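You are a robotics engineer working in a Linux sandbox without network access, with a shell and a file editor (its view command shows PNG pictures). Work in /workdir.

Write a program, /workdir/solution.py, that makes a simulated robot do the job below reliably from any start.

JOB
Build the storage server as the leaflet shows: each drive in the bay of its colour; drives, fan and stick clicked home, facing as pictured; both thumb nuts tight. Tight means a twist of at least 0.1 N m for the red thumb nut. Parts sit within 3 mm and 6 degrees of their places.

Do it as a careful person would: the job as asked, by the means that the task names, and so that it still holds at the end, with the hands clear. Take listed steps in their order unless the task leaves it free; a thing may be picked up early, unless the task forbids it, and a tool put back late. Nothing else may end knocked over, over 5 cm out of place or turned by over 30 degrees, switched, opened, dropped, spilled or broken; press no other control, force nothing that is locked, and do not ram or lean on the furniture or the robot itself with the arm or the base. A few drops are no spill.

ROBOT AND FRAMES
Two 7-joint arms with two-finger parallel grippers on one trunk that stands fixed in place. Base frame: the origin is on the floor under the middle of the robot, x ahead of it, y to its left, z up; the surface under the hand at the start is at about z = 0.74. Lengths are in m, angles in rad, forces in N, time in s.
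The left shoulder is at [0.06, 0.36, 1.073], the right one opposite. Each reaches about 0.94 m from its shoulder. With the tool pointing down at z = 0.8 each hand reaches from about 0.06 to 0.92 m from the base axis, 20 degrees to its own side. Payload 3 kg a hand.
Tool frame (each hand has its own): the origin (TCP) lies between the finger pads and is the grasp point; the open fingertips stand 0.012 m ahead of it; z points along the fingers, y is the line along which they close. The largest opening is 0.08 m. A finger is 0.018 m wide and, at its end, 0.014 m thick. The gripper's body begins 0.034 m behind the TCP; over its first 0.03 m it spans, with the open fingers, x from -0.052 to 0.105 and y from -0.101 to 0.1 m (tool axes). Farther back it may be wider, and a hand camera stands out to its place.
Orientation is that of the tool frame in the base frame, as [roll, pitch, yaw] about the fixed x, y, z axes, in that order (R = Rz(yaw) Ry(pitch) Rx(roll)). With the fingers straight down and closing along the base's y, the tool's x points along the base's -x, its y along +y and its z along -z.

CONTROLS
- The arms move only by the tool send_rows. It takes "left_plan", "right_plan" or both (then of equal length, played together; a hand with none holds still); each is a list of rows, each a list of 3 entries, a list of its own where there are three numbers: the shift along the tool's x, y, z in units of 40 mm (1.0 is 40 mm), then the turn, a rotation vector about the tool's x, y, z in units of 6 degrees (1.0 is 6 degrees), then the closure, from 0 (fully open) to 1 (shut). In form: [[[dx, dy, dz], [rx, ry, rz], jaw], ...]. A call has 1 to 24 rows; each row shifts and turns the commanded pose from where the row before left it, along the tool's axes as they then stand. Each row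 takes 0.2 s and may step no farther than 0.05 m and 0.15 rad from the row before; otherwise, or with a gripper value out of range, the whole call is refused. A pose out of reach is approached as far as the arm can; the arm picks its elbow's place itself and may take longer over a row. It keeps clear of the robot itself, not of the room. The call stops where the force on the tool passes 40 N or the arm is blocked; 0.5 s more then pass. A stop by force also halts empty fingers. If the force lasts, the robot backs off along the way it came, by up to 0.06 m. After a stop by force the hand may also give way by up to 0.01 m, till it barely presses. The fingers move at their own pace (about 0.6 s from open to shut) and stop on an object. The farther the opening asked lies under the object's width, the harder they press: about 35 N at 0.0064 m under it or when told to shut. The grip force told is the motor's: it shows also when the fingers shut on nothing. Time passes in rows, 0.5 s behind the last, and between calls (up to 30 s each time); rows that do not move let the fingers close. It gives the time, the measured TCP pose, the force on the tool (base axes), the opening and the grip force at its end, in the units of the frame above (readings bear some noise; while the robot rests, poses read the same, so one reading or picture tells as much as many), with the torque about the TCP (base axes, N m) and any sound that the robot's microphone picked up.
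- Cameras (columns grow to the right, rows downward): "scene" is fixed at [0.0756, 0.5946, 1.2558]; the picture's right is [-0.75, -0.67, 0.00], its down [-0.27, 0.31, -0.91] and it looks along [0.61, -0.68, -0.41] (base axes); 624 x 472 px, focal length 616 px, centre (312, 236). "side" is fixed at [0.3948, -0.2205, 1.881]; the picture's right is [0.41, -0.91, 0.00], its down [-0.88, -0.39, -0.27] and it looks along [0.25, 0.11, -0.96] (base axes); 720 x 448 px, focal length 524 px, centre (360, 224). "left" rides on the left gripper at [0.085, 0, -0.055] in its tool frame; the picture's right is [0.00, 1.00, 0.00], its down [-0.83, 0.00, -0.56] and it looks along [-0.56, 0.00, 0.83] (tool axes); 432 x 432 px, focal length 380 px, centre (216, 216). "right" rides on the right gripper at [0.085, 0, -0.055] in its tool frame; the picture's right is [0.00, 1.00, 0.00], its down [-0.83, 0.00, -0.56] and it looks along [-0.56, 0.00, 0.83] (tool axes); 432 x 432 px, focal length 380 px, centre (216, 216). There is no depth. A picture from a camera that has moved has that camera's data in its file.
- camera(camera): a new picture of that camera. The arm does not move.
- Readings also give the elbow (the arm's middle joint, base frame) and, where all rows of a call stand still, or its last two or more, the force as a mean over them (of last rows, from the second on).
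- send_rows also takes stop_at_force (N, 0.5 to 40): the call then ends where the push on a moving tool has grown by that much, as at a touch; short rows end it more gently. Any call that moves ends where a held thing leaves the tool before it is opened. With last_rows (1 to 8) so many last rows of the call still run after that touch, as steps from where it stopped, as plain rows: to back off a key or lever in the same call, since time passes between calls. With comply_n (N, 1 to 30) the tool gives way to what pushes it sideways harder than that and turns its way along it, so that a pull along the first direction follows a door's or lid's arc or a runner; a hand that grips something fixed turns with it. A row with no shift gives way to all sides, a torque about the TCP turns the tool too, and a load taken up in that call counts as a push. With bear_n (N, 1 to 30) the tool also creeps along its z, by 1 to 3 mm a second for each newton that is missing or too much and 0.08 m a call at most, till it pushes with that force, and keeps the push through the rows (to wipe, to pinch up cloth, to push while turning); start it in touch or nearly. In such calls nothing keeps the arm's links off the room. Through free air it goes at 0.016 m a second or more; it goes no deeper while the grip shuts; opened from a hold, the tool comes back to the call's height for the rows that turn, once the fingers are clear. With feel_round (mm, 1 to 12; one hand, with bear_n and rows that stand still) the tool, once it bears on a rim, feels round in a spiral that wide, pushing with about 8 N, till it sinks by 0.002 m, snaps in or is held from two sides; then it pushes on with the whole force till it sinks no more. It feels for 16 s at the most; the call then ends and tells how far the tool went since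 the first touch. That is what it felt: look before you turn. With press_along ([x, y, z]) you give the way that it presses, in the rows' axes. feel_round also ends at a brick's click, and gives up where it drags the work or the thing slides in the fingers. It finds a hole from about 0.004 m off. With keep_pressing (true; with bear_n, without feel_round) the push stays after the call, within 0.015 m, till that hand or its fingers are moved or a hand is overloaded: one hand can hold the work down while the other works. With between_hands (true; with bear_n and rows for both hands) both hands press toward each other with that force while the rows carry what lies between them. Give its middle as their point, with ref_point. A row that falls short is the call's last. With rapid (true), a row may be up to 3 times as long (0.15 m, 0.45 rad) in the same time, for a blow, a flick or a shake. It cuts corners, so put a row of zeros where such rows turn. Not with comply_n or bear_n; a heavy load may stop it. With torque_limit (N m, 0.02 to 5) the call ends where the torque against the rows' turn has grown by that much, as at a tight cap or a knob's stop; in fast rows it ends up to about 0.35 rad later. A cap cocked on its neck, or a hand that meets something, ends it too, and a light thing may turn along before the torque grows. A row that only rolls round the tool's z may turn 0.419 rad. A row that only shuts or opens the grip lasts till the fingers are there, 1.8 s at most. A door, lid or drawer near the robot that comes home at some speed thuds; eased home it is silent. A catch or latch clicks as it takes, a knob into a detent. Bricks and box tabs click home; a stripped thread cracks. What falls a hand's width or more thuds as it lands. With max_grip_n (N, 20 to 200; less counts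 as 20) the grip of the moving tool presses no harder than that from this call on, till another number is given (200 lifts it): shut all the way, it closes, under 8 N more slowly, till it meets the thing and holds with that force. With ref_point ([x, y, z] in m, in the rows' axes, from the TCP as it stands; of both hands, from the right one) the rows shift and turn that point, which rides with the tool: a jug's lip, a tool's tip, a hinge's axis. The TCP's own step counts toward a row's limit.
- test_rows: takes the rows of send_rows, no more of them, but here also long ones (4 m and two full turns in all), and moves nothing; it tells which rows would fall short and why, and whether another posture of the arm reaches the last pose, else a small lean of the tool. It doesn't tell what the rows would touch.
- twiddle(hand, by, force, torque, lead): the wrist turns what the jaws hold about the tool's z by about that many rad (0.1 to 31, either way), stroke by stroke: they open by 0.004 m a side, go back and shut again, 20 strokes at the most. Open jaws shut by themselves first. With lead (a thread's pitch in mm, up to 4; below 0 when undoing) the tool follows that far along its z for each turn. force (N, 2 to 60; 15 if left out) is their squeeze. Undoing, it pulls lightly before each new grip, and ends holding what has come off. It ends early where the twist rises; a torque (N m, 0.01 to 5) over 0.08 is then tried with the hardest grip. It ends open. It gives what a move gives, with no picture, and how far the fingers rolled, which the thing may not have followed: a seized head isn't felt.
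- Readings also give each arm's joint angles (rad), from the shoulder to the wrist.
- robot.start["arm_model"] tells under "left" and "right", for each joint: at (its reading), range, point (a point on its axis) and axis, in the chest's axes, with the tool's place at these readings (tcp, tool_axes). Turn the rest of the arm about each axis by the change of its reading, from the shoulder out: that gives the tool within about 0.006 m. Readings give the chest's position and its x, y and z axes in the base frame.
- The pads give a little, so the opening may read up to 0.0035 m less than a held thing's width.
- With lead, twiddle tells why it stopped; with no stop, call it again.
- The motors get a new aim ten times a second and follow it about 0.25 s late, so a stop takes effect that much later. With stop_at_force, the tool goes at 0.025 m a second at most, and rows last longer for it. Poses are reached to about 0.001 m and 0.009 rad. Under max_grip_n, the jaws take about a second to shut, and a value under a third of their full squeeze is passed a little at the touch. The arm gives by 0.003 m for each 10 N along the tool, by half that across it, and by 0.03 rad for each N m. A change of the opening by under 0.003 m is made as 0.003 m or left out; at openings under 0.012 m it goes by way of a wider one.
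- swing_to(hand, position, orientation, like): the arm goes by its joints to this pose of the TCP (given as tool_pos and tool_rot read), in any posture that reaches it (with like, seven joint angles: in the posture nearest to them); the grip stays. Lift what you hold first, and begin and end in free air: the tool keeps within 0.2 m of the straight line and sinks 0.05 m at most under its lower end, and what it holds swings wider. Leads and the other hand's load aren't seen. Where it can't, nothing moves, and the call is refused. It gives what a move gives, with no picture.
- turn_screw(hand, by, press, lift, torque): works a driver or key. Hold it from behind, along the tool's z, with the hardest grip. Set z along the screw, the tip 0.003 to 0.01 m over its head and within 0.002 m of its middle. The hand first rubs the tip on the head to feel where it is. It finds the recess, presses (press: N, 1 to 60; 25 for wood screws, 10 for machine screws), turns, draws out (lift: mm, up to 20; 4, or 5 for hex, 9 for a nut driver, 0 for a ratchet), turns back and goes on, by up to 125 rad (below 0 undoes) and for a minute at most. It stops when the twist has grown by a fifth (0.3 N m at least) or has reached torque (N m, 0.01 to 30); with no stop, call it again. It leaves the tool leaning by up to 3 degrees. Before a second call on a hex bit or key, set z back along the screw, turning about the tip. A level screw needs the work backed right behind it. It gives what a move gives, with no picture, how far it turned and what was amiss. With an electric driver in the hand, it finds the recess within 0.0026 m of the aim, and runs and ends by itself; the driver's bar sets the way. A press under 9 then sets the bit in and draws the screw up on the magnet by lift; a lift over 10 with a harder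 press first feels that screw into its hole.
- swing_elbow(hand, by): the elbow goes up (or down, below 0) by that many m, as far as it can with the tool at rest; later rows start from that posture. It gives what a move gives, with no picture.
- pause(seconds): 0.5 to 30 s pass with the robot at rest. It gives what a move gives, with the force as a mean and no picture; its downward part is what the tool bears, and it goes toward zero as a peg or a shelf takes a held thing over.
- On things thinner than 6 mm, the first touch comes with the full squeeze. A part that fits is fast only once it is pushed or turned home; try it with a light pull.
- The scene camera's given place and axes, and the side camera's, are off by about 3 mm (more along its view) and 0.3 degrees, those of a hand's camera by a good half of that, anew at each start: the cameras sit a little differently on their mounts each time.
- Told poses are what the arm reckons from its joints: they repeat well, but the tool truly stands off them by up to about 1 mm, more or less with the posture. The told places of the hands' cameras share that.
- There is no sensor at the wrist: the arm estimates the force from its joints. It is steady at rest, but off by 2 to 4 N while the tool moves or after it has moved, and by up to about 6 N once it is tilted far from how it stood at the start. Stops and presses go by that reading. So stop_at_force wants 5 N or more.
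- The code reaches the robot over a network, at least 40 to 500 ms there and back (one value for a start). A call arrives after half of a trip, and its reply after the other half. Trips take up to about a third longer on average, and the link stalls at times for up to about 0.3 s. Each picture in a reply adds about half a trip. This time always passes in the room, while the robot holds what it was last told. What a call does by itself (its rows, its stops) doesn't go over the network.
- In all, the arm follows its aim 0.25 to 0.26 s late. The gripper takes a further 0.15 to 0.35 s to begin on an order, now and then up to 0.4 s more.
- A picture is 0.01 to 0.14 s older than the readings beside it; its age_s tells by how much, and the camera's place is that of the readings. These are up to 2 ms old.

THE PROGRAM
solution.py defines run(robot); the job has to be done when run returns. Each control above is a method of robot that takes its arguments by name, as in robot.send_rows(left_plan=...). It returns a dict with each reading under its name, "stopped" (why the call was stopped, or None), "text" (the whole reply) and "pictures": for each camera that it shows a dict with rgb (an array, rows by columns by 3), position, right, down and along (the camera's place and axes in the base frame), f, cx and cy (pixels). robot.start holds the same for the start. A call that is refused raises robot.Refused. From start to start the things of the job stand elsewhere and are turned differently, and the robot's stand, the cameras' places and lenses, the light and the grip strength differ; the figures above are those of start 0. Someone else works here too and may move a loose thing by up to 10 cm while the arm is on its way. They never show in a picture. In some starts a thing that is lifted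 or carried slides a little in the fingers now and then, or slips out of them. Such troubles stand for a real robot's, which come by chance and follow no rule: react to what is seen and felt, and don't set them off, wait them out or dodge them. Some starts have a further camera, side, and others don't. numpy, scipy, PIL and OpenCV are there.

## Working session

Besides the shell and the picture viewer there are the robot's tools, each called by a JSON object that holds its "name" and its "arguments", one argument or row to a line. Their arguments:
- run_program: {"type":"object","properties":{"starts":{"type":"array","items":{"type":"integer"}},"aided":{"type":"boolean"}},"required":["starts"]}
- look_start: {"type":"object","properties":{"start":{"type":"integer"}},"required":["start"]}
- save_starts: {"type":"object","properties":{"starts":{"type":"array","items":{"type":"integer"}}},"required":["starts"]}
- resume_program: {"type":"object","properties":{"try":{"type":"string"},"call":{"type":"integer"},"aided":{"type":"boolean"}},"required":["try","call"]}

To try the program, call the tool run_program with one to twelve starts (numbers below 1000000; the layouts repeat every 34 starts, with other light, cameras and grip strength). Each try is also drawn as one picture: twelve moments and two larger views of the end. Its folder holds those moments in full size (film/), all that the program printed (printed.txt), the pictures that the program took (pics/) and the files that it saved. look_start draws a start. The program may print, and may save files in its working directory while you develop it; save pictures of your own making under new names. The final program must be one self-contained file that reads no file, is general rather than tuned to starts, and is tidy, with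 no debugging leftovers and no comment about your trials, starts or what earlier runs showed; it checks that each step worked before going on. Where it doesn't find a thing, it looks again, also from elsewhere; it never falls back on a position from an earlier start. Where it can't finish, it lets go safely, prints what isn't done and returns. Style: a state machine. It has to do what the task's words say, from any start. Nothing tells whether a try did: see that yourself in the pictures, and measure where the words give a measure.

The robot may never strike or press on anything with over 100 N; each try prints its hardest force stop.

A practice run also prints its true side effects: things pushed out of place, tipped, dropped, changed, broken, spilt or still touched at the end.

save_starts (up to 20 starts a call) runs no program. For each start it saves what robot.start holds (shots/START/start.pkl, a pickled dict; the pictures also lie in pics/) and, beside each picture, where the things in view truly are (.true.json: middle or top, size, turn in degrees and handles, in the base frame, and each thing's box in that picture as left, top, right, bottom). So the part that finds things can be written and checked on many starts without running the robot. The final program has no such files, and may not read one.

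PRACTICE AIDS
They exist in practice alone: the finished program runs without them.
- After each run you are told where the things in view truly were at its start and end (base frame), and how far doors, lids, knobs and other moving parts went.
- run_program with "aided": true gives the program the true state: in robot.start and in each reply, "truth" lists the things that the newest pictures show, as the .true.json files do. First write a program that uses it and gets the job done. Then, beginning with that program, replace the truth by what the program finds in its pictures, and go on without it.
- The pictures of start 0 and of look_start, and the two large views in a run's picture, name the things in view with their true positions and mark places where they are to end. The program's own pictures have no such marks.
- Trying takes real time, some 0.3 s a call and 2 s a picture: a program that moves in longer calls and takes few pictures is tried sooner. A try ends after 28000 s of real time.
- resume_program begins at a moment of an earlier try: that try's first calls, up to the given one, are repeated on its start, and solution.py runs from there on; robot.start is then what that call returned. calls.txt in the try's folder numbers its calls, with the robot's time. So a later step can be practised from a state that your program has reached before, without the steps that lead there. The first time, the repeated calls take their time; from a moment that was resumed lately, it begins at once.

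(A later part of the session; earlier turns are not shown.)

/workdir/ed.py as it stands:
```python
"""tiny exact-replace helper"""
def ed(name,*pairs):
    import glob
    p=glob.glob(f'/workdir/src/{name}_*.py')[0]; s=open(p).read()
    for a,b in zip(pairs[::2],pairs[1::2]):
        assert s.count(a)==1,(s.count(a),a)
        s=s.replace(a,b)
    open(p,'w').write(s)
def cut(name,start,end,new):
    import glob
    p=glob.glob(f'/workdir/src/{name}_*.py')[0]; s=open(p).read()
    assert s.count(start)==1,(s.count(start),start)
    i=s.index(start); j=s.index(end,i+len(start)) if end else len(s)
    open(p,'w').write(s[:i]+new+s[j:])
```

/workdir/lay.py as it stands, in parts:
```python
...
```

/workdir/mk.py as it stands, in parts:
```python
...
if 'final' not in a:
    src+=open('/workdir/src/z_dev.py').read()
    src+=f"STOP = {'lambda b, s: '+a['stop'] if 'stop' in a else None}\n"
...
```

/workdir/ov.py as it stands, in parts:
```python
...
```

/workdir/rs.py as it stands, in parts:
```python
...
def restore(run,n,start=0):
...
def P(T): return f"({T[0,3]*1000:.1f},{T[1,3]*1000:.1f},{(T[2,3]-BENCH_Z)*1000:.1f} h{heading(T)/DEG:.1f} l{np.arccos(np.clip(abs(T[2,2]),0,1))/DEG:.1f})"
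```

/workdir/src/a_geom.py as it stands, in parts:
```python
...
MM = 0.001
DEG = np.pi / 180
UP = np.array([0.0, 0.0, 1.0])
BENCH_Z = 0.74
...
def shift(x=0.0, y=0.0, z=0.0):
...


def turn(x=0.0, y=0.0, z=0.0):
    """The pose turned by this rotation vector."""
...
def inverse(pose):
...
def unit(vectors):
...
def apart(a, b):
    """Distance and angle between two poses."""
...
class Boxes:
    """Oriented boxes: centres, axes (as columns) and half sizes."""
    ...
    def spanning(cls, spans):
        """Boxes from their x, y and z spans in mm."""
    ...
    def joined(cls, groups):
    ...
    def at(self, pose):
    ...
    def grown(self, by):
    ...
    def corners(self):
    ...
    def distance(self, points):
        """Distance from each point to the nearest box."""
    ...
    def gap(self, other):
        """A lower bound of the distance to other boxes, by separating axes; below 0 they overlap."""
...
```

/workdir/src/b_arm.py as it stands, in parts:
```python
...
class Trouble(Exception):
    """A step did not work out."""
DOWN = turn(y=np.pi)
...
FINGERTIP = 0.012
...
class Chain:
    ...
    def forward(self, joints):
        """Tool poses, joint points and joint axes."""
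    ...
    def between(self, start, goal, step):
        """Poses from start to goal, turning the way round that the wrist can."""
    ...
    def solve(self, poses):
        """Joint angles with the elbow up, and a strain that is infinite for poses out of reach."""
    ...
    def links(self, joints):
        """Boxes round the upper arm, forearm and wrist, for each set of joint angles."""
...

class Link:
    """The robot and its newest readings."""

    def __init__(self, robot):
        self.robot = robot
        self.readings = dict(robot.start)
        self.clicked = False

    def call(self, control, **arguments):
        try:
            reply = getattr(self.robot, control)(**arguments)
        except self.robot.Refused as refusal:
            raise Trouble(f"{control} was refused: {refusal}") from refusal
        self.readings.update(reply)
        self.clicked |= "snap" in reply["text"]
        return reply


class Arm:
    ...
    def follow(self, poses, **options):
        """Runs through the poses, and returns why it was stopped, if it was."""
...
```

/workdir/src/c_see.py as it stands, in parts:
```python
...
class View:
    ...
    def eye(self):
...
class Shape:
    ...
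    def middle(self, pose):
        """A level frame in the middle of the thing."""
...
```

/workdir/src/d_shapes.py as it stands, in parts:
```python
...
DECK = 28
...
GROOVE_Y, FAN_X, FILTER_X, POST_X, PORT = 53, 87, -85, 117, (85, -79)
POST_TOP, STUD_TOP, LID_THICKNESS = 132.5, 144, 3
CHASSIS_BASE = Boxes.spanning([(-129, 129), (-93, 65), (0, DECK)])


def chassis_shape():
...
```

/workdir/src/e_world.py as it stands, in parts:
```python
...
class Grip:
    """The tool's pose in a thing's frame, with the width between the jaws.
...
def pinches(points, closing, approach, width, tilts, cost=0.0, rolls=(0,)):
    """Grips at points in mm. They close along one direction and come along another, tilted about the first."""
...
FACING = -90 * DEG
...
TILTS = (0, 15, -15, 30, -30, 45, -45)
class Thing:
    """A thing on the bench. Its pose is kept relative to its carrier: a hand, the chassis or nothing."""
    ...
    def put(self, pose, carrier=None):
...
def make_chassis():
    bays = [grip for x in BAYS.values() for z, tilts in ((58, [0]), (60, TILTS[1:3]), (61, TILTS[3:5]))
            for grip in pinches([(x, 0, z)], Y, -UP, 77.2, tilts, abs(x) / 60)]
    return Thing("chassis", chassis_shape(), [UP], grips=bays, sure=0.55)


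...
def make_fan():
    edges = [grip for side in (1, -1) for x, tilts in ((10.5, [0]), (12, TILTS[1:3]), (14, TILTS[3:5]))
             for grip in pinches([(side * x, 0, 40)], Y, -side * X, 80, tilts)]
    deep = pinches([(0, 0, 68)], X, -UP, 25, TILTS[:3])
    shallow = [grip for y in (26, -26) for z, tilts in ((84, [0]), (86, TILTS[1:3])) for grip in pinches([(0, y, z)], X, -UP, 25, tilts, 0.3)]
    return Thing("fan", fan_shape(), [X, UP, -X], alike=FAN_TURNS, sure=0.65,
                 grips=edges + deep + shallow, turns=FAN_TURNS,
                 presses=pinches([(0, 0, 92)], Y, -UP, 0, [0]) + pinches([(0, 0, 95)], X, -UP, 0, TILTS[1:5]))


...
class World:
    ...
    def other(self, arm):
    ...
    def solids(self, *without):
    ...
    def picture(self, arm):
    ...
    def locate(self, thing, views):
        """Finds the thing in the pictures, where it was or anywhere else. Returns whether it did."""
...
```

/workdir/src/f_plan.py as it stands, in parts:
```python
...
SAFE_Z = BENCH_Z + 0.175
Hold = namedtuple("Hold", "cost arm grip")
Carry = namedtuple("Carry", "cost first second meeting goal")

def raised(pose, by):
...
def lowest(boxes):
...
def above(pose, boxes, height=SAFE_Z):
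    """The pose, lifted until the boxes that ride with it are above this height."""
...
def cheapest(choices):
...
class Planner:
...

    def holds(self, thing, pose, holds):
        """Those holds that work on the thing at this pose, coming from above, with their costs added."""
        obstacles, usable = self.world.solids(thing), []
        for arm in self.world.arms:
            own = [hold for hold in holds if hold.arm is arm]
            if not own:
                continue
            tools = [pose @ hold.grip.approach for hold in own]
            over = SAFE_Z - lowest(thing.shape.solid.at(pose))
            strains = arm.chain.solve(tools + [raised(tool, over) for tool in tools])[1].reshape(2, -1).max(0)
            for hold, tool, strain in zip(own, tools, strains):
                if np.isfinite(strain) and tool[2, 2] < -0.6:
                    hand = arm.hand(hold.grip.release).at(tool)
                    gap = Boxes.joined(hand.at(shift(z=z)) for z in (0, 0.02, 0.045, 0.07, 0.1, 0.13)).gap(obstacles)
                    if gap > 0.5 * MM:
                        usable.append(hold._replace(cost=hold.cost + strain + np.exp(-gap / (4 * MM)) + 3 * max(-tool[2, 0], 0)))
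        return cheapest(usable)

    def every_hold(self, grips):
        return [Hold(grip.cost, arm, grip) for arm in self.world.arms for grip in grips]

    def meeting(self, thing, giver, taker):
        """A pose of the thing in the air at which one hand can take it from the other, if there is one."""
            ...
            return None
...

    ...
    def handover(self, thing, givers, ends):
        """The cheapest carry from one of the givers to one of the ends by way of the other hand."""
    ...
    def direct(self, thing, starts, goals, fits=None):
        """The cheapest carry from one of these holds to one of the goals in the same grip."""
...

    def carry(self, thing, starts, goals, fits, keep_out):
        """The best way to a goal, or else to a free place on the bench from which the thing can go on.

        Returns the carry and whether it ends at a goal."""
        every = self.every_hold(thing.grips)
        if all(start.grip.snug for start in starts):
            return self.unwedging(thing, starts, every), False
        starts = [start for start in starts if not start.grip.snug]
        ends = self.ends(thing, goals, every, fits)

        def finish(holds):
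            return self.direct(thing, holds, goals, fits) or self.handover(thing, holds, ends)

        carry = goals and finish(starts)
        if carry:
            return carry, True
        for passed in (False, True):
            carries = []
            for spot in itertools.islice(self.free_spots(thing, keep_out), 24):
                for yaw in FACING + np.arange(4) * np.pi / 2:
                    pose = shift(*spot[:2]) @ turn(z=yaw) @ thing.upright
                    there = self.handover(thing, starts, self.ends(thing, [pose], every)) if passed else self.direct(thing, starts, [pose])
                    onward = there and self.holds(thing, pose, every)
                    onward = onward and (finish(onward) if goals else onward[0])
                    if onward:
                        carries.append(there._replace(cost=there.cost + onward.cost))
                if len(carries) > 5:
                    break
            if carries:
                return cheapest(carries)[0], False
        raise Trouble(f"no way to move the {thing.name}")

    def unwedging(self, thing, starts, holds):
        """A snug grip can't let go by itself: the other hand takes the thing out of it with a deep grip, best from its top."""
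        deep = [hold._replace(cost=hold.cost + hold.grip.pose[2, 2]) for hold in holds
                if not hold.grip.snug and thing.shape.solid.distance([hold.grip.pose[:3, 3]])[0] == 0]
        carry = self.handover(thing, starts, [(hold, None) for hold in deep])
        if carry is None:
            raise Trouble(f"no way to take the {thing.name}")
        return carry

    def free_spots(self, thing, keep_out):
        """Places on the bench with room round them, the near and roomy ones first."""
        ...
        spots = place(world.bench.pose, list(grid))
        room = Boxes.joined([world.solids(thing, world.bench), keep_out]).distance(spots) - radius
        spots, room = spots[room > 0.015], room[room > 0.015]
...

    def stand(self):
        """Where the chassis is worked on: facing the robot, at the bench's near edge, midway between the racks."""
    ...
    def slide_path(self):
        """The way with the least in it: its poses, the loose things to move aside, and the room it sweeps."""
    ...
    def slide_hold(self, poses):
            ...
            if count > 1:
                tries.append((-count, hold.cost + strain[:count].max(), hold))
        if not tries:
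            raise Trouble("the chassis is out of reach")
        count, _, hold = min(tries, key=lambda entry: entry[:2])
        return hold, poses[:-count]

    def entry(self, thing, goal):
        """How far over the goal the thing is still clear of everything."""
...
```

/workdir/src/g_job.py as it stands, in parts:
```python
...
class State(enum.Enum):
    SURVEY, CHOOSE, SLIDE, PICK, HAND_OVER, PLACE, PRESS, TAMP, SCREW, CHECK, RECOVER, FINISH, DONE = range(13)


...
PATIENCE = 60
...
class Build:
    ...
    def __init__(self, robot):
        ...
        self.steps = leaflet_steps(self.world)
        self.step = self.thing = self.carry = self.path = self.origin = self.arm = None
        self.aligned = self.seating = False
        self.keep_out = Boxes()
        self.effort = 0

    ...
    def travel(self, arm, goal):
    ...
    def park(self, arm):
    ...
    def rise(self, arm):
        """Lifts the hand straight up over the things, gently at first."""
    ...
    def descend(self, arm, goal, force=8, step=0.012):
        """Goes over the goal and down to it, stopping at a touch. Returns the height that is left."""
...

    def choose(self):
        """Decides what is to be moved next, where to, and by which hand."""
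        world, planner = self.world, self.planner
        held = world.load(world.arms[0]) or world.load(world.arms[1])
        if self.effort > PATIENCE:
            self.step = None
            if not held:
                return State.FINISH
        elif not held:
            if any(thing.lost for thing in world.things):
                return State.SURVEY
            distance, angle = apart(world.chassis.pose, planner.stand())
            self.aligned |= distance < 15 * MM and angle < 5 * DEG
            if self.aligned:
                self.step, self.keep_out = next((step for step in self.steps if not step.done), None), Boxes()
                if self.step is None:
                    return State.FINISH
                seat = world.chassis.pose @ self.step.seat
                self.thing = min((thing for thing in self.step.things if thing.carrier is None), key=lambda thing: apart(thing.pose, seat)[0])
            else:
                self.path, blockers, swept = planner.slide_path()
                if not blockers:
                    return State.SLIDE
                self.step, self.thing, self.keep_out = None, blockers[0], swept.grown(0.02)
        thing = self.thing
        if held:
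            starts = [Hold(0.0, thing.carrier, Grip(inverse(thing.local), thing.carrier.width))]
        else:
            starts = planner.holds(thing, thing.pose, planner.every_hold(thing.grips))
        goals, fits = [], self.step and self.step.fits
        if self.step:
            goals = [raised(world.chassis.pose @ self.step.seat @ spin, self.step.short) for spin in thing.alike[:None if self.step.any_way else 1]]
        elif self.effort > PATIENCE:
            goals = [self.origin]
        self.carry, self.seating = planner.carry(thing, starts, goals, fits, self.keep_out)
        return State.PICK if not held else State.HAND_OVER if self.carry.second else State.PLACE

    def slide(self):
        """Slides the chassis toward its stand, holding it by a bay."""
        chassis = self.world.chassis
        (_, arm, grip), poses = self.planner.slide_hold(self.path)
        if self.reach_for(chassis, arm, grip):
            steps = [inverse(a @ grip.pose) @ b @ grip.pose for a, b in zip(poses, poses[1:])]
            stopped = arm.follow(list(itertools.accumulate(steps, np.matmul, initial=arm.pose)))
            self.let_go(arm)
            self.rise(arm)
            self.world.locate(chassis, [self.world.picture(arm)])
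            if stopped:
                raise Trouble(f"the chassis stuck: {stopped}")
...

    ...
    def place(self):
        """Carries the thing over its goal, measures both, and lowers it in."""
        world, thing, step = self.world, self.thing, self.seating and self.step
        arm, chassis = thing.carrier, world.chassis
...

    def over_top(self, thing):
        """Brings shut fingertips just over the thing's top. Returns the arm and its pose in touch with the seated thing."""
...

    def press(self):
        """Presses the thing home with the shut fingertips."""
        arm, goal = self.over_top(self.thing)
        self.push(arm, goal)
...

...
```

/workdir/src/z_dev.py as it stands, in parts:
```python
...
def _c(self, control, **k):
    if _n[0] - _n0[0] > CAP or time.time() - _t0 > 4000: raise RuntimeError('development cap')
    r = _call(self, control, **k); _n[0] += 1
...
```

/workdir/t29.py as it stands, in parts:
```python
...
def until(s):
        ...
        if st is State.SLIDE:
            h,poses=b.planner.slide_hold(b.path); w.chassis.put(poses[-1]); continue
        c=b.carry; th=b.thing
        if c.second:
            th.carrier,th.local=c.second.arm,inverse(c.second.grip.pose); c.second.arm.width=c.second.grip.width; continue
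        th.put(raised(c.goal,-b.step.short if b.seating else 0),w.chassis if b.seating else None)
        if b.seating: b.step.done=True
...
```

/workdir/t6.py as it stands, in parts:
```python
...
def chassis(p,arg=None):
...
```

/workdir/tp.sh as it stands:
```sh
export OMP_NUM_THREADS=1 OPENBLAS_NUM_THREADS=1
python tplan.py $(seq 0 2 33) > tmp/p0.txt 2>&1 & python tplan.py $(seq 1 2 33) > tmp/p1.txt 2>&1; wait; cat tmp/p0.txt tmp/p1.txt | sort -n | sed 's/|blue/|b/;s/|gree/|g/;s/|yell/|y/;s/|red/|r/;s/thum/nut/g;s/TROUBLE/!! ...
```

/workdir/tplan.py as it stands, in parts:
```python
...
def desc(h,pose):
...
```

```bash
cd /workdir && cat > t31.py <<'E'
from rs import *
b=restore('030_start40',264,6); w=b.world; arm=w.arms[0]
print(P(w.chassis.pose),P(w.lid.pose))
for z in (0.0637,0.1889,0.182):
    tool=shift(0.829,0.1369,BENCH_Z+z)@turn(y=-30*DEG)@DOWN@turn(z=np.pi)
    q,_=arm.chain.solve([tool]); T,p,a=arm.chain.forward(q)
    print(q.round(2),(p[0,3]*1000).round(),(p[0,4]*1000-[0,0,740]).round(), 'dist',w.solids().distance(p[0,4:5]), 'links',arm.chain.links(q)[0].gap(w.solids()), a[0,5])
print(b.link.readings['left_joint angles'],b.link.readings['left_tool_pos'])
print(w.link.readings['arm_model']['left'])
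E
python t31.py; grep -n "leant" runs/*/log.txt | cut -c1-60 | awk -F: '{print $1}' | uniq -c; sed -n 436p runs/030_start40/log.txt
```

```text
(619.6,26.3,0.6 h-92.2 l0.1) (619.5,26.2,133.1 h87.8 l0.1)
[[ 0.4   1.   -0.15  1.43 -0.2   0.23 -2.61]] [ 350.  252. 1176.] [660. 181. 205.] dist [0.07] links -0.008067724957974393 [0.44 0.86 0.25]
[[ 0.37  0.75 -0.1   1.51 -0.22  0.39 -2.65]] [ 320.  268. 1248.] [659. 179. 329.] dist [0.19] links 0.05 [0.41 0.88 0.24]
[[ 0.37  0.76 -0.1   1.51 -0.22  0.38 -2.64]] [ 322.  267. 1245.] [659. 179. 323.] dist [0.18] links 0.05 [0.41 0.88 0.24]
[-0.215, 0.894, 0.674, 1.431, -1.094, 0.635, -2.206] [0.8293, 0.1365, 0.9289]
{'at': [-0.17942, -0.25813, 0.03438, 2.37888, 0.00977, 1.02154, -0.15202], 'range': [[-2.86234, 2.86234], [-1.72788, 1.72788], [-2.86234, 2.86234], [0.10472, 3.03687], [-2.86234, 2.86234], [-0.57596, 3.12414], [-3.64774, 2.07694]], 'point': [[0.06, 0.36, 0.0], [0.06, 0.36, 0.0], [-0.0194, 0.3456, 0.3055], [0.0596, 0.357, 0.3266], [0.4259, 0.4121, 0.1962], [0.4259, 0.4121, 0.1962], [0.5128, 0.4254, 0.0892]], 'axis': [[0.0, 0.0, -1.0], [-0.1784, 0.984, 0.0], [0.2512, 0.0456, -0.9669], [-0.1456, 0.9893, 0.0088], [-0.8428, -0.1287, 0.5226], [-0.1507, 0.9886, 0.0004], [0.0008, -0.0003, 1.0]], 'slides': [False, False, False, False, False, False, False], 'tcp': [0.5128, 0.4254, -0.0108], 'tool_axes': [[-1.0, 0.0007, 0.0008], [0.0007, 1.0, 0.0003], [-0.0008, 0.0003, -1.0]]}
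     10 runs/030_start40/log.txt
   #263 t703 l 14 {'stop_at_force': 10} p[829.  136.9  63.7] F[-1.9  0.   0.9] gap38.1/0 the left forearm leant on something, up to 33 N | stopped in row 14 (left hand): the arm was blocked (forearm on something outside); the commanded pose is now the measured one
```

```bash
cd /workdir && python - <<'E'
from ed import *
cut('f','    def holds(self, thing, pose, holds):','    def every_hold','''    def holds(self, thing, pose, holds, keep_out=Boxes()):
        """Those holds that work on the thing at this pose, coming from above, with their costs added."""
        obstacles, usable = Boxes.joined([self.world.solids(thing), keep_out]), []
        for arm in self.world.arms:
            own = [hold for hold in holds if hold.arm is arm and (pose @ hold.grip.approach)[2, 2] < -0.6]
            if not own:
                continue
            tools = [pose @ hold.grip.approach for hold in own]
            over = SAFE_Z - lowest(thing.shape.solid.at(pose))
            joints, strains = arm.chain.solve(tools + [raised(tool, over) for tool in tools])
            for hold, tool, angles, strain in zip(own, tools, joints, strains.reshape(2, -1).max(0)):
                if np.isfinite(strain):
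                    hand = arm.hand(hold.grip.release).at(tool)
                    gap = Boxes.joined(hand.at(shift(z=z)) for z in (0, 0.02, 0.045, 0.07, 0.1, 0.13)).gap(obstacles)
                    if gap > 0.5 * MM and (tool[2, 2] < -0.99 or arm.chain.links(angles[None])[0].gap(obstacles) > 0):
                        usable.append(hold._replace(cost=hold.cost + strain + np.exp(-gap / (4 * MM)) + 3 * max(-tool[2, 0], 0)))
        return cheapest(usable)

''')
cut('f','    def carry(self, thing, starts, goals, fits, keep_out):','    def free_spots','''    def carry(self, thing, starts, goals, fits, keep_out):
        """The best way to a goal, or else to a free place on the bench from which the thing can go on. None if there is none."""
        every = self.every_hold(thing.grips)
        if all(start.grip.snug for start in starts):
            return self.unwedging(thing, starts, every)
        starts = [start for start in starts if not start.grip.snug]
        ends = self.ends(thing, goals, every, fits)

        def finish(holds):
            return self.direct(thing, holds, goals, fits) or self.handover(thing, holds, ends)

        carry = goals and finish(starts)
        if carry:
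            return carry._replace(final=True)
        tipped = [spin for spin in thing.alike if spin[2, 2] < 0.5]
        for passed, spins in ((False, [np.eye(4)]), (True, [np.eye(4)]), (False, tipped)):
            carries = []
            for spot in itertools.islice(self.free_spots(thing, keep_out), 24):
                for yaw, spin in itertools.product(FACING + np.arange(4) * np.pi / 2, spins):
                    pose = shift(*spot[:2]) @ turn(z=yaw) @ thing.upright @ spin
                    there = self.handover(thing, starts, self.ends(thing, [pose], every)) if passed else self.direct(thing, starts, [pose])
                    onward = there and self.holds(thing, pose, every, keep_out)
                    onward = onward and (finish(onward) if goals else onward[0])
                    if onward:
                        carries.append(there._replace(cost=there.cost + onward.cost))
                if len(carries) > 5:
                    break
            if carries:
                return cheapest(carries)[0]
        return None

    def unwedging(self, thing, starts, holds):
        """A snug grip can't let go by itself: the other hand takes the thing out of it with a deep grip, best from its top."""
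        deep = [hold._replace(cost=hold.cost + hold.grip.pose[2, 2]) for hold in holds
                if not hold.grip.snug and thing.shape.solid.distance([hold.grip.pose[:3, 3]])[0] == 0]
        return self.handover(thing, starts, [(hold, None) for hold in deep])

    def haul(self, thing, workable):
        """A hold with the shut fingertips on the thing's top, and the shortest free shift to where it can be taken."""
        world, solid = self.world, thing.solid
        obstacles = world.solids(thing, world.bench)
        top = inverse(thing.pose) @ shift(*thing.shape.middle(thing.pose)[:2, 3], solid.corners()[..., 2].max())
        tips = [Grip(top @ turn(z=yaw * DEG) @ turn(y=tilt * DEG) @ DOWN @ shift(z=-FINGERTIP - 9 * MM * np.tan(tilt * DEG)), 0, tilt / 40)
                for yaw in range(0, 360, 30) for tilt in (0, 12, 22, 32)]
        tips = self.holds(thing, thing.pose, self.every_hold(tips))
        for distance, angle in itertools.product(np.arange(0.04, 0.25, 0.04), np.arange(0, 360, 30) * DEG) if tips else ():
            way = distance * np.array([np.cos(angle), np.sin(angle), 0])
            goal = shift(*way) @ thing.pose
            swept = Boxes.joined(solid.at(shift(*way * part)) for part in np.linspace(0.2, 1, 9))
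            if swept.gap(obstacles) > min(solid.gap(obstacles) - MM, 8 * MM) and world.bench.solid.distance(solid.at(shift(*way)).corners().reshape(-1, 3) * [1, 1, 0] + 0.72 * UP).max() == 0:
                holds = self.holds(thing, goal, self.holds(thing, shift(*way / 2) @ thing.pose, tips))
                if holds and workable(self.holds(thing, goal, self.every_hold(thing.grips))):
                    return holds[0], way
        raise Trouble(f"no way to take the {thing.name}")

    def stranded(self, server):
        """The loose nuts that no hand could reach past the finished server."""
        return [nut for nut in self.world.nuts if nut.carrier is None and not self.holds(nut, nut.pose, self.every_hold(nut.grips), server)]

''')
ed('f','Carry = namedtuple("Carry", "cost first second meeting goal")','Carry = namedtuple("Carry", "cost first second meeting goal final", defaults=[False])',
'''                tries.append((-count, hold.cost + strain[:count].max(), hold))
        if not tries:
            raise Trouble("the chassis is out of reach")
        count, _, hold = min(tries, key=lambda entry: entry[:2])
        return hold, poses[:-count]
''','''                tries.append((-min(count, 8) if hold.grip.width < 0.01 else -count, hold.cost + strain[:count].max(), hold))
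        if not tries:
            raise Trouble("the chassis is out of reach")
        count, _, hold = min(tries, key=lambda entry: (entry[2].grip.width < 0.01, *entry[:2]))
        return hold, poses[:-count]
''')
ed('d','''CHASSIS_BASE = Boxes.spanning([(-129, 129), (-93, 65), (0, DECK)])
''','''CHASSIS_BASE = Boxes.spanning([(-129, 129), (-93, 65), (0, DECK)])
SERVER = Boxes.spanning([[(-129, 129), (-58, 58), (0, 150)], [(-45, 45), (-8, 8), (150, 161)]])
''')
ed('e','''    return Thing("chassis", chassis_shape(), [UP], grips=bays, sure=0.55)
''','''    chassis = Thing("chassis", chassis_shape(), [UP], grips=bays, sure=0.55)
    chassis.grips += pinches([(FAN_X + 14.4, y, 45) for y in (-28, 28)], X, -UP, 3, TILTS[1:5])
    return chassis
''',
'''             for grip in pinches([(side * x, 0, 40)], Y, -side * X, 80, tilts)]
    deep = pinches([(0, 0, 68)], X, -UP, 25, TILTS[:3])
''','''             for z in (40, 31, 49)[:3 if any(tilts) else 1] for grip in pinches([(side * x, 0, z)], Y, -side * X, 80, tilts, abs(z - 40) / 20)]
    deep = pinches([(0, 0, 68)], X, -UP, 25, TILTS[:3]) + pinches([(0, 0, 74)], X, -UP, 25, [0], 0.5)
''')
cut('g','        elif not held:\n            if any(thing.lost','    def slide(self):','''        elif not held:
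            if any(thing.lost for thing in world.things):
                return State.SURVEY
            distance, angle = apart(world.chassis.pose, planner.stand())
            self.aligned |= distance < 15 * MM and angle < 5 * DEG
            self.step, self.keep_out = None, SERVER.at(world.chassis.pose if self.aligned else planner.stand())
            if self.aligned:
                blockers = [] if world.lid.carrier else planner.stranded(self.keep_out)
            else:
                self.path, blockers, swept = planner.slide_path()
                self.keep_out = Boxes.joined([self.keep_out, swept.grown(0.02)])
            if blockers:
                self.thing = blockers[0]
            elif not self.aligned:
                return State.SLIDE
            else:
                self.step = next((step for step in self.steps if not step.done), None)
                if self.step is None:
                    return State.FINISH
                seat = world.chassis.pose @ self.step.seat
                self.thing = min((thing for thing in self.step.things if thing.carrier is None), key=lambda thing: apart(thing.pose, seat)[0])
        thing, goals = self.thing, []
        if self.step:
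            goals = [raised(world.chassis.pose @ self.step.seat @ spin, self.step.short) for spin in thing.alike[:None if self.step.any_way else 1]]
        elif self.effort > PATIENCE:
            goals = [self.origin]

        def plan(starts):
            return planner.carry(thing, starts, goals, self.step and self.step.fits, self.keep_out)

        if held:
            self.carry = plan([Hold(0.0, thing.carrier, Grip(inverse(thing.local), thing.carrier.width))])
            if not self.carry:
                raise Trouble(f"no way to move the {thing.name}")
            return State.HAND_OVER if self.carry.second else State.PLACE
        self.carry = plan(planner.holds(thing, thing.pose, planner.every_hold(thing.grips)))
        if not self.carry:
            self.haul = planner.haul(thing, plan)
            return State.DRAG
        return State.PICK

    def drag(self):
        """Slides a thing that can't be gripped where it lies to a better place, under the shut fingertips."""
        (_, arm, grip), way = self.haul
        self.over_top(self.thing, arm, grip, 6 * MM)
        self.descend(arm, raised(arm.pose, -0.014), 6, 1.5 * MM)
        pressing = raised(arm.pose, -3 * MM)
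        arm.follow([pressing, *arm.chain.between(pressing, shift(*way) @ pressing, 5 * MM)], stop_at_force=25)
        self.rise(arm)
        self.world.locate(self.thing, [self.world.picture(arm)])
        return State.CHOOSE

''')
ed('g','SURVEY, CHOOSE, SLIDE, PICK, HAND_OVER, PLACE, PRESS, TAMP, SCREW, CHECK, RECOVER, FINISH, DONE = range(13)','SURVEY, CHOOSE, SLIDE, DRAG, PICK, HAND_OVER, PLACE, PRESS, TAMP, SCREW, CHECK, RECOVER, FINISH, DONE = range(14)',
'self.path = self.origin','self.path = self.haul = self.origin',
'        self.aligned = self.seating = False\n','        self.aligned = False\n',
'self.thing, self.seating and self.step','self.thing, self.carry.final and self.step')
cut('g','    def over_top(self, thing):','    def press(self):','''    def over_top(self, thing, arm, grip, height):
        """Brings the shut fingertips this high over the thing's top."""
        self.park(self.world.other(arm))
        arm.opening = 0.0
        self.travel(arm, above(thing.pose @ grip.pose, arm.hand()))
        self.descend(arm, raised(thing.pose @ grip.pose, height))

    def over_seated(self, thing):
        """Gets ready to press on a thing in the chassis. Returns the arm and its pose in touch with the seated thing."""
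        holds = self.planner.holds(thing, raised(thing.pose, 2 * MM), self.planner.every_hold(thing.presses))
        if not holds:
            raise Trouble(f"no way to press the {thing.name}")
        _, arm, grip = holds[0]
        self.over_top(thing, arm, grip, self.step.short + 6 * MM)
        return arm, thing.pose @ grip.pose

''')
s=open('src/g_job.py').read().replace('arm, goal = self.over_top(self.thing)','arm, goal = self.over_seated(self.thing)'); open('src/g_job.py','w').write(s)
s=open('src/z_dev.py').read().replace("self.seating","c.final"); open('src/z_dev.py','w').write(s)
for f in ('tplan.py','t29.py'):
    s=open(f).read().replace("b.seating","c.final")
    s=s.replace("        c=b.carry; th=b.thing\n","""        if st is State.DRAG:
            h,way=b.haul; b.thing.put(shift(*way)@b.thing.pose); """+("out+=f'drag {b.thing.name} {desc(h,b.thing.pose)} {way.round(2)}|'; " if f=='tplan.py' else '')+"""continue
        c=b.carry; th=b.thing
""")
    open(f,'w').write(s)
E
time bash tp.sh | cut -c1-250
```

```text
0: slide r0 80/80 |b l30|g r15|y l0|r l0|fan l0>r>l l15|dust l0|side r0|side r0|lid r0|nut r0|nut l0|boot l33| 8s
1: nut r15 R(0.64,-0.61)|slide r0 70/70 |b l30|g r15|y l0|r l0|fan l30>r>l l0 R(0.69,0.30)|fan l15|dust l0|side r0|side r0|lid r0|nut r0|nut l0|boot l33| 12s
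2: fan r0>l l0 R(0.64,0.40)|nut l0 R(0.73,0.41)|slide r0 17/17 |nut r30 R(0.71,-0.21)|b l0|g l0|y l0|r l0|fan l0|dust l0|side r0|side r0|lid r0|nut r0|nut l0|boot l33| 13s
3: nut l0 R(0.63,0.36)|slide r0 12/12 |nut r30 R(0.75,-0.20)|b l0|g l0|y l0|r l0|fan l30>r>l l0|dust l0|side r0|side r0|lid r0|nut r0|nut l0|boot l33| 12s
4: nut l0 R(0.63,0.26)|nut r0 R(0.61,-0.66)|slide r0 70/70 |b r0|g r15|y r0|r r0|fan l30v>r>l l15 R(0.70,0.25)|fan l15|dust l0|side r0|side r0|lid r0|nut r0|nut l0|boot l33| 14s
5: nut l0 R(0.70,0.31)|slide r0 15/15 |drag nutb nut r32 [-0.02  0.03  0.  ]|nut r30 R(0.80,-0.27)|b l30|g r15|y l0|r l0|fan l30>r>l l0 R(0.63,0.30)|fan l15|dust l0|side r0|side r0|lid r30|nut r0|nut l0|boot l33| 14s
6: nut r0 R(0.65,-0.46)|slide l0 12/12 |nut l30 R(0.75,0.12)|b l0|g l0|y l0|r l0|fan l0>r r0 R(0.72,-0.43)|fan r0|dust l0|side r0|side r0|lid r0|nut l0|nut r0|boot l33| 13s
7: nut l0 R(0.63,0.36)|nut l0 R(0.71,0.36)|slide r0 68/68 |b l0|g l0|y l0|r l0|fan l0>r r0 R(0.74,-0.27)|fan r0|dust l0|side r0|side r0|lid r0|nut l0|nut l0|boot l33| 15s
8: nut r0 R(0.77,-0.16)|nut r0 R(0.65,-0.46)|slide l0 16/16 |b l0|g l0|y l0|r l0|fan l30v>r r0 R(0.78,-0.05)|fan r0|dust l0|side r0|side r0|lid r0|nut r0|nut r0|boot l33| 17s
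9: nut l0 R(0.68,0.36)|slide r0 11/11 |b l0|g l0|y l0|r l0|fan l0>r r0 R(0.79,-0.19)|fan r0|dust l0|side r0|side r0|lid r0|nut r0|nut l0|boot l33| 13s
10: nut l0 R(0.67,0.41)|slide r0 20/20 |b l0|g l0|y l0|r l0|fan l15v>r>l l0|dust l0|side r0|side r0|lid r0|nut r0|nut l0|boot l33| 13s
11: nut l30 R(0.65,0.41)|nut r0 R(0.71,-0.31)|slide r0 18/18 |b l0|g l0|y l0|r l0|fan l0>r r0 R(0.74,-0.22)|fan r0|dust l0|side r0|side r0|lid r0|nut r0|nut l0|boot l33| 16s
12: slide l0 40/40 |b l0|g l0|y l0|r l0|fan l0>r r0 R(0.76,-0.16)|fan r0|dust l0|side r0|side r0|lid r0|nut r0|nut l15 R(0.71,0.41)|nut l0|boot l33| 18s
13: nut r0 R(0.55,-0.56)|slide r0 21/21 |b l0|g l0|y l0|r l0|fan l0>r r0 R(0.76,-0.25)|fan r0|dust l0|side r0|side r0|lid r15|nut l15 R(0.65,0.36)|nut r0|nut l0|boot l33| 25s
14: nut r0 R(0.69,-0.31)|slide r0 17/17 |b l0|g l0|y l0|r l0|fan l15v>r>l l0|dust l0|side r0|side r0|lid r0|nut r0|nut r0|boot l33| 13s
15: fan r0>l l0 R(0.70,0.26)|nut l0 R(0.55,0.33)|slide r0 46/46 |b r0|g l0|y l0|r l0|fan l0>r r0|dust l0|side r0|side r0|lid r0|nut r15 R(0.73,-0.37)|nut r0|nut l0|boot l33| 20s
16: slide r0 65/65 | !! no way to take the nutb nut 1s
17: nut r0 R(0.60,-0.66)|slide r0 36/36 |b r0|g r15|y l30|r r0|fan l0>r r0 R(0.77,-0.35)|fan r0|dust l0|side r0|side r0|lid r0|nut r15 R(0.78,-0.42)|nut r0|nut r0|boot l33| 19s
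18: fan r0>l l0 R(0.69,0.30)|nut l0 R(0.60,0.31)|nut l0 R(0.78,0.31)|slide r0 20/20 |b l30|g r15|y l0|r l0|fan l15|dust l0|side r0|side r0|lid r30|nut r30 R(0.78,-0.37)|nut r0|nut l0|boot l33| 42s
19: nut r0 R(0.65,-0.56)|nut r0 R(0.55,-0.56)|slide r0 19/19 |b l0|g l0|y l0|r l0|fan l0>r r0 R(0.76,-0.17)|fan r0|dust l0|side r0|side r0|lid r0|nut r0|nut r0|boot l33| 13s
20: nut r0 R(0.73,-0.37)|slide r0 11/11 | !! no way to take the nutb nut 3s
21: nut l0 R(0.68,0.36)|slide r0 15/15 | !! no way to take the nutb nut 3s
22: fan r0>l>r r15 R(0.91,-0.31)|nut r0 R(0.66,-0.56)|slide r0 16/16 | !! no way to take the nutb nut 6s
23: nut l0 R(0.72,0.31)|nut r0 R(0.78,-0.35)|slide r30 21/21 |b l30|g r15|y l0|r l0|fan l0>r r0 R(0.77,-0.42)|fan r0|dust l0|side r0|side r0|lid r38|nut r0|nut l0|boot l33| 14s
24: slide r0 17/17 |b l0|g l0|y l0|r l0|fan l0>r r0 R(0.74,-0.20)|fan r0|dust l0|side r0|side r0|lid r15|nut r0|nut l0|boot l33| 8s
25: fan r0>l l0 R(0.69,0.35)|nut l0 R(0.60,0.36)|nut r0 R(0.64,-0.56)|slide r15 8/23 |slide r0 16/16 |b l0|g l0|y l0|r l0|fan l15|dust l0|side r0|side r0|lid r0|nut r0|nut l0|boot l33| 15s
26: slide r0 14/14 |nut l30 R(0.75,0.07)|b l0|g l0|y l0|r l0|fan l0>r r0 R(0.76,-0.12)|fan r0|dust l0|side r0|side r0|lid r0|nut l0|nut l30 R(0.65,0.41)|nut l0|boot l33| 20s
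27: fan r0>l l0 R(0.64,0.35)|nut r0 R(0.61,-0.56)|slide r0 16/16 |nut r30 R(0.75,-0.20)|b l0|g l0|y l0|r l0|fan l0|dust l0|side r0|side r0|lid r0|nut r0|nut r0|boot l33| 14s
28: fan l15v>r>l l0 R(0.64,0.45)|nut l15 R(0.73,0.46)|slide r15 65/65 |b l0|g l0|y l0|r l0|fan l0|dust l0|side r0|side r0|lid r0|nut r15 R(0.73,-0.22)|nut r0|nut l0|boot l33| 24s
29: nut r0 R(0.55,-0.56)|slide r0 38/38 |b l0|g l0|y l0|r l0|fan l15v>r>l l0|dust l0|side r0|side r0|lid r15|nut r0|nut r0|boot l33| 14s
30: nut l15 R(0.68,0.31)|nut r0 R(0.60,-0.61)|slide r15 22/22 |b l30|g r15|y l0|r l0|fan l0>r r0 R(0.79,-0.32)|fan r0|dust l0|side r0|side r0|lid r0|nut r0|nut l0|boot l33| 16s
31: nut r0 R(0.60,-0.61)|slide r0 12/12 |nut r15v R(0.80,-0.23)|b l30|g r15|y l0|r l0|fan l0>r r0 R(0.79,-0.34)|fan r0|dust l0|side r0|side r0|lid r38|nut r0|nut r0|boot l33| 12s
32: nut r0 R(0.60,-0.61)|slide r0 14/14 |b l30|g r15|y l0|r l0|fan l0>r r0 R(0.79,-0.22)|fan r0|dust l0|side r0|side r0|lid r15|nut r0|nut r0|boot l33| 13s
33: nut r0 R(0.65,-0.61)|nut l0 R(0.65,0.31)|slide r0 27/27 |b r0|g l0|y l0|r l0|fan l0>r r0 R(0.76,-0.20)|fan r0|dust l0|side r0|side r0|lid r0|nut r0|nut l0|boot l33| 14s
real	4m10.335s
user	8m13.218s
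sys	0m1.097s
```

```bash
cd /workdir && cat > t31.py <<'E'
from rs import *
b=restore('030_start40',264,6); w=b.world; arm=w.arms[0]
def wg(chain,q,ob,dz=0):
    _,p,a=chain.forward(q); fore=unit(p[:,3]-p[:,4])
    return [round(1000*(ob.distance(p[:,4]+s*a[:,5]+k*fore+dz*UP)[0]-0.052)) for s,k in ((-0.01,0),(0.04,0),(0.085,0),(0.08,0.08),(0.03,0.16),(-0.085,0))], a[0,5], p[0,4]
q=np.array([b.link.readings['left_joint angles']])
print(wg(arm.chain,q,w.solids(),-0.125))
tool=shift(0.829,0.1369,BENCH_Z+0.0637)@turn(y=-30*DEG)@DOWN@turn(z=np.pi)
print(wg(arm.chain,arm.chain.solve([tool])[0],w.solids()))
print(w.link.readings['arm_model']['right']['axis'])
E
python t31.py; ls runs/030_start40/film | head -20
```

```text
([37, 74, 113, 142, 148, -14], array([0.69, 0.6 , 0.4 ]), array([0.68, 0.21, 1.08]))
([17, 49, 85, 123, 137, -9], array([0.44, 0.86, 0.25]), array([0.66, 0.18, 0.94]))
[[0.0, 0.0, 1.0], [-0.3836, 0.9235, 0.0], [0.115, 0.0478, 0.9922], [-0.4613, 0.8872, 0.0108], [0.7025, 0.3727, -0.6063], [-0.4687, 0.8834, -0.0001], [-0.0001, -0.0001, -1.0]]
00_0s.png
01_56s.png
02_109s.png
03_144s.png
04_208s.png
05_292s.png
06_412s.png
07_577s.png
08_816s.png
09_1013s.png
10_1214s.png
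11_1349s.png
```

```bash
cd /workdir && python - <<'E'
from ed import *
ed('b','''

class Link:''','''
    def wrist_gaps(self, joints, obstacles):
        """How far the wrist and the fork on its inner side stay from the obstacles."""
        _, points, axes = self.forward(joints)
        inward, back = self.sign * axes[:, 5], unit(points[:, 3] - points[:, 4])
        balls = ((-0.01, 0, 0.052), (0.04, 0, 0.052), (0.085, 0, 0.046), (0.08, 0.07, 0.046), (0.06, 0.13, 0.05), (0.01, 0.19, 0.06))
        return np.min([obstacles.distance(points[:, 4] + aside * inward + behind * back) - radius for aside, behind, radius in balls], 0)


class Link:''')
ed('f','''            for hold, tool, angles, strain in zip(own, tools, joints, strains.reshape(2, -1).max(0)):
                if np.isfinite(strain):
''','''            wrists = arm.chain.wrist_gaps(joints[:len(own)], obstacles)
            for hold, tool, wrist, strain in zip(own, tools, wrists, strains.reshape(2, -1).max(0) + 4 * np.exp(-wrists / 0.012)):
                if np.isfinite(strain) and wrist > 0:
''','''                    if gap > 0.5 * MM and (tool[2, 2] < -0.99 or arm.chain.links(angles[None])[0].gap(obstacles) > 0):
''','''                    if gap > 0.5 * MM:
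''')
cut('f','    def stranded(self, server):','    def free_spots','''    def stranded(self, server):
        """The loose nuts that no hand could well reach past the finished server."""
        world = self.world
        gone = [*world.drives, *world.panels, world.fan, world.filter, world.lid]
        return [nut for nut in world.nuts if nut.carrier is None
                and not self.holds(nut, nut.pose, self.every_hold(nut.grips), server.grown(0.02), gone)]

''')
ed('f','def holds(self, thing, pose, holds, keep_out=Boxes()):','def holds(self, thing, pose, holds, keep_out=Boxes(), gone=()):','Boxes.joined([self.world.solids(thing), keep_out]), []','Boxes.joined([self.world.solids(thing, *gone), keep_out]), []',
'onward = there and self.holds(thing, pose, every, keep_out)','onward = there and self.holds(thing, pose, every, keep_out.grown(0.02))')
ed('g','''                blockers = [] if world.lid.carrier else planner.stranded(self.keep_out)
''','''                blockers = [nut for nut in planner.stranded(self.keep_out) if not world.lid.carrier and planner.grasps(nut)]
''','plan(planner.holds(thing, thing.pose, planner.every_hold(thing.grips)))','plan(planner.grasps(thing))',
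'swept.grown(0.02)])','swept])')
ed('f','''    def meeting(self''','''    def grasps(self, thing):
        return self.holds(thing, thing.pose, self.every_hold(thing.grips))

    def meeting(self''',
'''        room = Boxes.joined([world.solids(thing, world.bench), keep_out]).distance(spots) - radius''','''        room = Boxes.joined([world.solids(thing, world.bench), keep_out.grown(0.02)]).distance(spots) - radius''')
s=open('tplan.py').read().replace("""{'v' if t[2,0]<-0.1 else ''}\"""","""{'v' if t[2,0]<-0.1 else ''}{'!%.1f'%h.cost if h.cost>2.5 else ''}\"""");open('tplan.py','w').write(s)
E
export OMP_NUM_THREADS=1 OPENBLAS_NUM_THREADS=1; (python tplan.py 16 20 21 22 5 > tmp/p0.txt 2>&1 & python tplan.py 2 27 31 6 3 > tmp/p1.txt 2>&1; wait); cat tmp/p0.txt tmp/p1.txt
```

```text
16: slide r0 65/65 |blue l0|gree l0|yell l0|red l0|fan l15|dust l0|thum l30!4.2 R(0.66,0.36)|side r0|side r0|lid r0|thum r0|thum l0|boot l33| 10s
20: thum r0 R(0.73,-0.43)|slide r0 11/11 |blue r0|gree l0|yell l0|red l0|fan l0>r r0 R(0.74,-0.34)|fan r0|dust l0|side r0|side r0|lid r15!5.2|thum r0|thum l0|boot l33| 12s
21: thum l0 R(0.68,0.36)|slide r0 15/15 |thum r30!5.0 R(0.64,-0.56)|blue l0|gree l0|yell l0|red l0|drag fan l22!2.9 [0.02 0.03 0.  ]|fan l30v!3.8>r>l l15|dust l0|side r0|side r0|lid r0|thum r0|thum l0|boot l33| 13s
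22: fan r0>l>r r15 R(0.91,-0.31)|thum r0 R(0.66,-0.56)|slide r0 16/16 |blue l0|gree l0|yell l0|red l0|fan r15|thum r30v!4.3 R(0.60,-0.54)|dust l0|side r0|side r0|lid r0|thum r0|thum r0|boot l33| 14s
5: thum l0 R(0.70,0.31)|slide r0 15/15 |blue l30|gree r15|yell l0|red l0|fan l30>r>l l0 R(0.63,0.30)|fan l15|dust l0|side r0|side r0|lid r30| TROUBLE no way to take the thumb nut 8s
2: fan r0>l l0 R(0.64,0.40)|thum l0 R(0.73,0.41)|slide r0 17/17 |thum r30 R(0.71,-0.23)|blue l0|gree l0|yell l0|red l0|fan l0|dust l0|side r0|side r0|lid r0|thum r0|thum l0|boot l33| 15s
27: fan r0>l l0 R(0.64,0.35)|thum r0 R(0.61,-0.56)|slide r0 16/16 |thum r15v R(0.77,-0.20)|blue l0|gree l0|yell l0|red l0|fan l0|dust l0|side r0|side r0|lid r0|thum r0|thum r0|boot l33| 14s
31: thum r0 R(0.60,-0.61)|slide r0 12/12 |thum r30 R(0.84,-0.35)|blue l30|gree r15|yell l0|red l0|fan l0>r r0 R(0.77,-0.34)|fan r0|dust l0|side r0|side r0|lid r38!3.4|thum r0|thum r0|boot l33| 13s
6: thum r0 R(0.65,-0.46)|slide l0 12/12 |thum l15v R(0.69,0.46)|blue l0|gree l0|yell l0|red l0|fan l0>r r0 R(0.76,-0.15)|fan r0|dust l0|side r0|side r0|lid r0|thum r0|thum l0|boot l33| 13s
3: thum l0 R(0.63,0.36)|slide r0 12/12 |thum r30!4.2 R(0.71,-0.28)|blue l0|gree l0|yell l0|red l0|fan l30!2.5>r>l l0|dust l0|side r0|side r0|lid r0|thum r0|thum l0|boot l33| 13s
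```

```bash
cd /workdir && python - <<'E'
from ed import *
cut('g','    def choose(self):','    def drag(self):','''    def choose(self):
        """Decides what is to be moved next."""
        world, planner = self.world, self.planner
        if any(map(world.load, world.arms)):
            return self.plan(self.thing, self.step if self.effort <= PATIENCE else None)
        if self.effort > PATIENCE:
            return State.FINISH
        if any(thing.lost for thing in world.things):
            return State.SURVEY
        distance, angle = apart(world.chassis.pose, planner.stand())
        self.aligned |= distance < 15 * MM and angle < 5 * DEG
        if not self.aligned:
            self.path, blockers, swept = planner.slide_path()
            self.keep_out = Boxes.joined([SERVER.at(planner.stand()), swept])
            return self.plan(blockers[0], None) if blockers else State.SLIDE
        self.keep_out = SERVER.at(world.chassis.pose)
        for nut in () if world.lid.carrier else planner.stranded(self.keep_out):
            with contextlib.suppress(Trouble):
                return self.plan(nut, None)
        step = next((step for step in self.steps if not step.done), None)
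        if step is None:
            return State.FINISH
        seat = world.chassis.pose @ step.seat
        return self.plan(min((thing for thing in step.things if thing.carrier is None), key=lambda thing: apart(thing.pose, seat)[0]), step)

    def plan(self, thing, step):
        """Plans how the thing gets to the step's seat or, with no step, out of the way. Returns the state that begins it."""
        planner, arm = self.planner, thing.carrier
        self.thing, self.step = thing, step
        goals = [self.origin] if self.effort > PATIENCE else []
        if step:
            goals = [raised(self.world.chassis.pose @ step.seat @ spin, step.short) for spin in thing.alike[:None if step.any_way else 1]]

        def carry(starts):
            return planner.carry(thing, starts, goals, step and step.fits, self.keep_out)

        self.carry = carry([Hold(0.0, arm, Grip(inverse(thing.local), arm.width))] if arm else planner.grasps(thing))
        if self.carry:
            return State.PICK if not arm else State.HAND_OVER if self.carry.second else State.PLACE
        if arm:
            raise Trouble(f"no way to move the {thing.name}")
        self.haul = planner.haul(thing, carry)
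        return State.DRAG

''')
E
export OMP_NUM_THREADS=1 OPENBLAS_NUM_THREADS=1; (python tplan.py 16 5 > tmp/p0.txt 2>&1 & python tplan.py 22 21 > tmp/p1.txt 2>&1; wait); cat tmp/p0.txt tmp/p1.txt; python mk.py
```

```text
16: slide r0 65/65 |blue l0|gree l0|yell l0|red l0|fan l15|drag thumb nut l22!8.3 [-0.04 -0.07  0.  ]|thum l15!4.4 R(0.66,0.36)|dust l0|side r0|side r0|lid r0|thum r0|thum l0|boot l33| 13s
5: thum l0 R(0.70,0.31)|slide r0 15/15 |drag thumb nut r32!7.7 [-0.02  0.03  0.  ]|thum r30!4.5 R(0.64,-0.61)|blue l30|gree r15|yell l0|red l0|fan l30>r>l l0 R(0.63,0.30)|fan l15|dust l0|side r0|side r0|lid r30|thum r0|thum l0|boot l33| 16s
22: fan r0>l>r r15 R(0.91,-0.31)|thum r0 R(0.66,-0.56)|slide r0 16/16 |blue l0|gree l0|yell l0|red l0|fan r15|thum r30v!4.3 R(0.60,-0.54)|dust l0|side r0|side r0|lid r0|thum r0|thum r0|boot l33| 15s
21: thum l0 R(0.68,0.36)|slide r0 15/15 |thum r30!5.0 R(0.64,-0.56)|blue l0|gree l0|yell l0|red l0|drag fan l22!2.9 [0.02 0.03 0.  ]|fan l30v!3.8>r>l l15|dust l0|side r0|side r0|lid r0|thum r0|thum l0|boot l33| 13s
1892 lines
```

```bash
cd /workdir && sed -i 's/time.time() - _t0 > 4000/time.time() - _t0 > 7000/' src/z_dev.py && python mk.py cap=700
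```

```text
1892 lines
```

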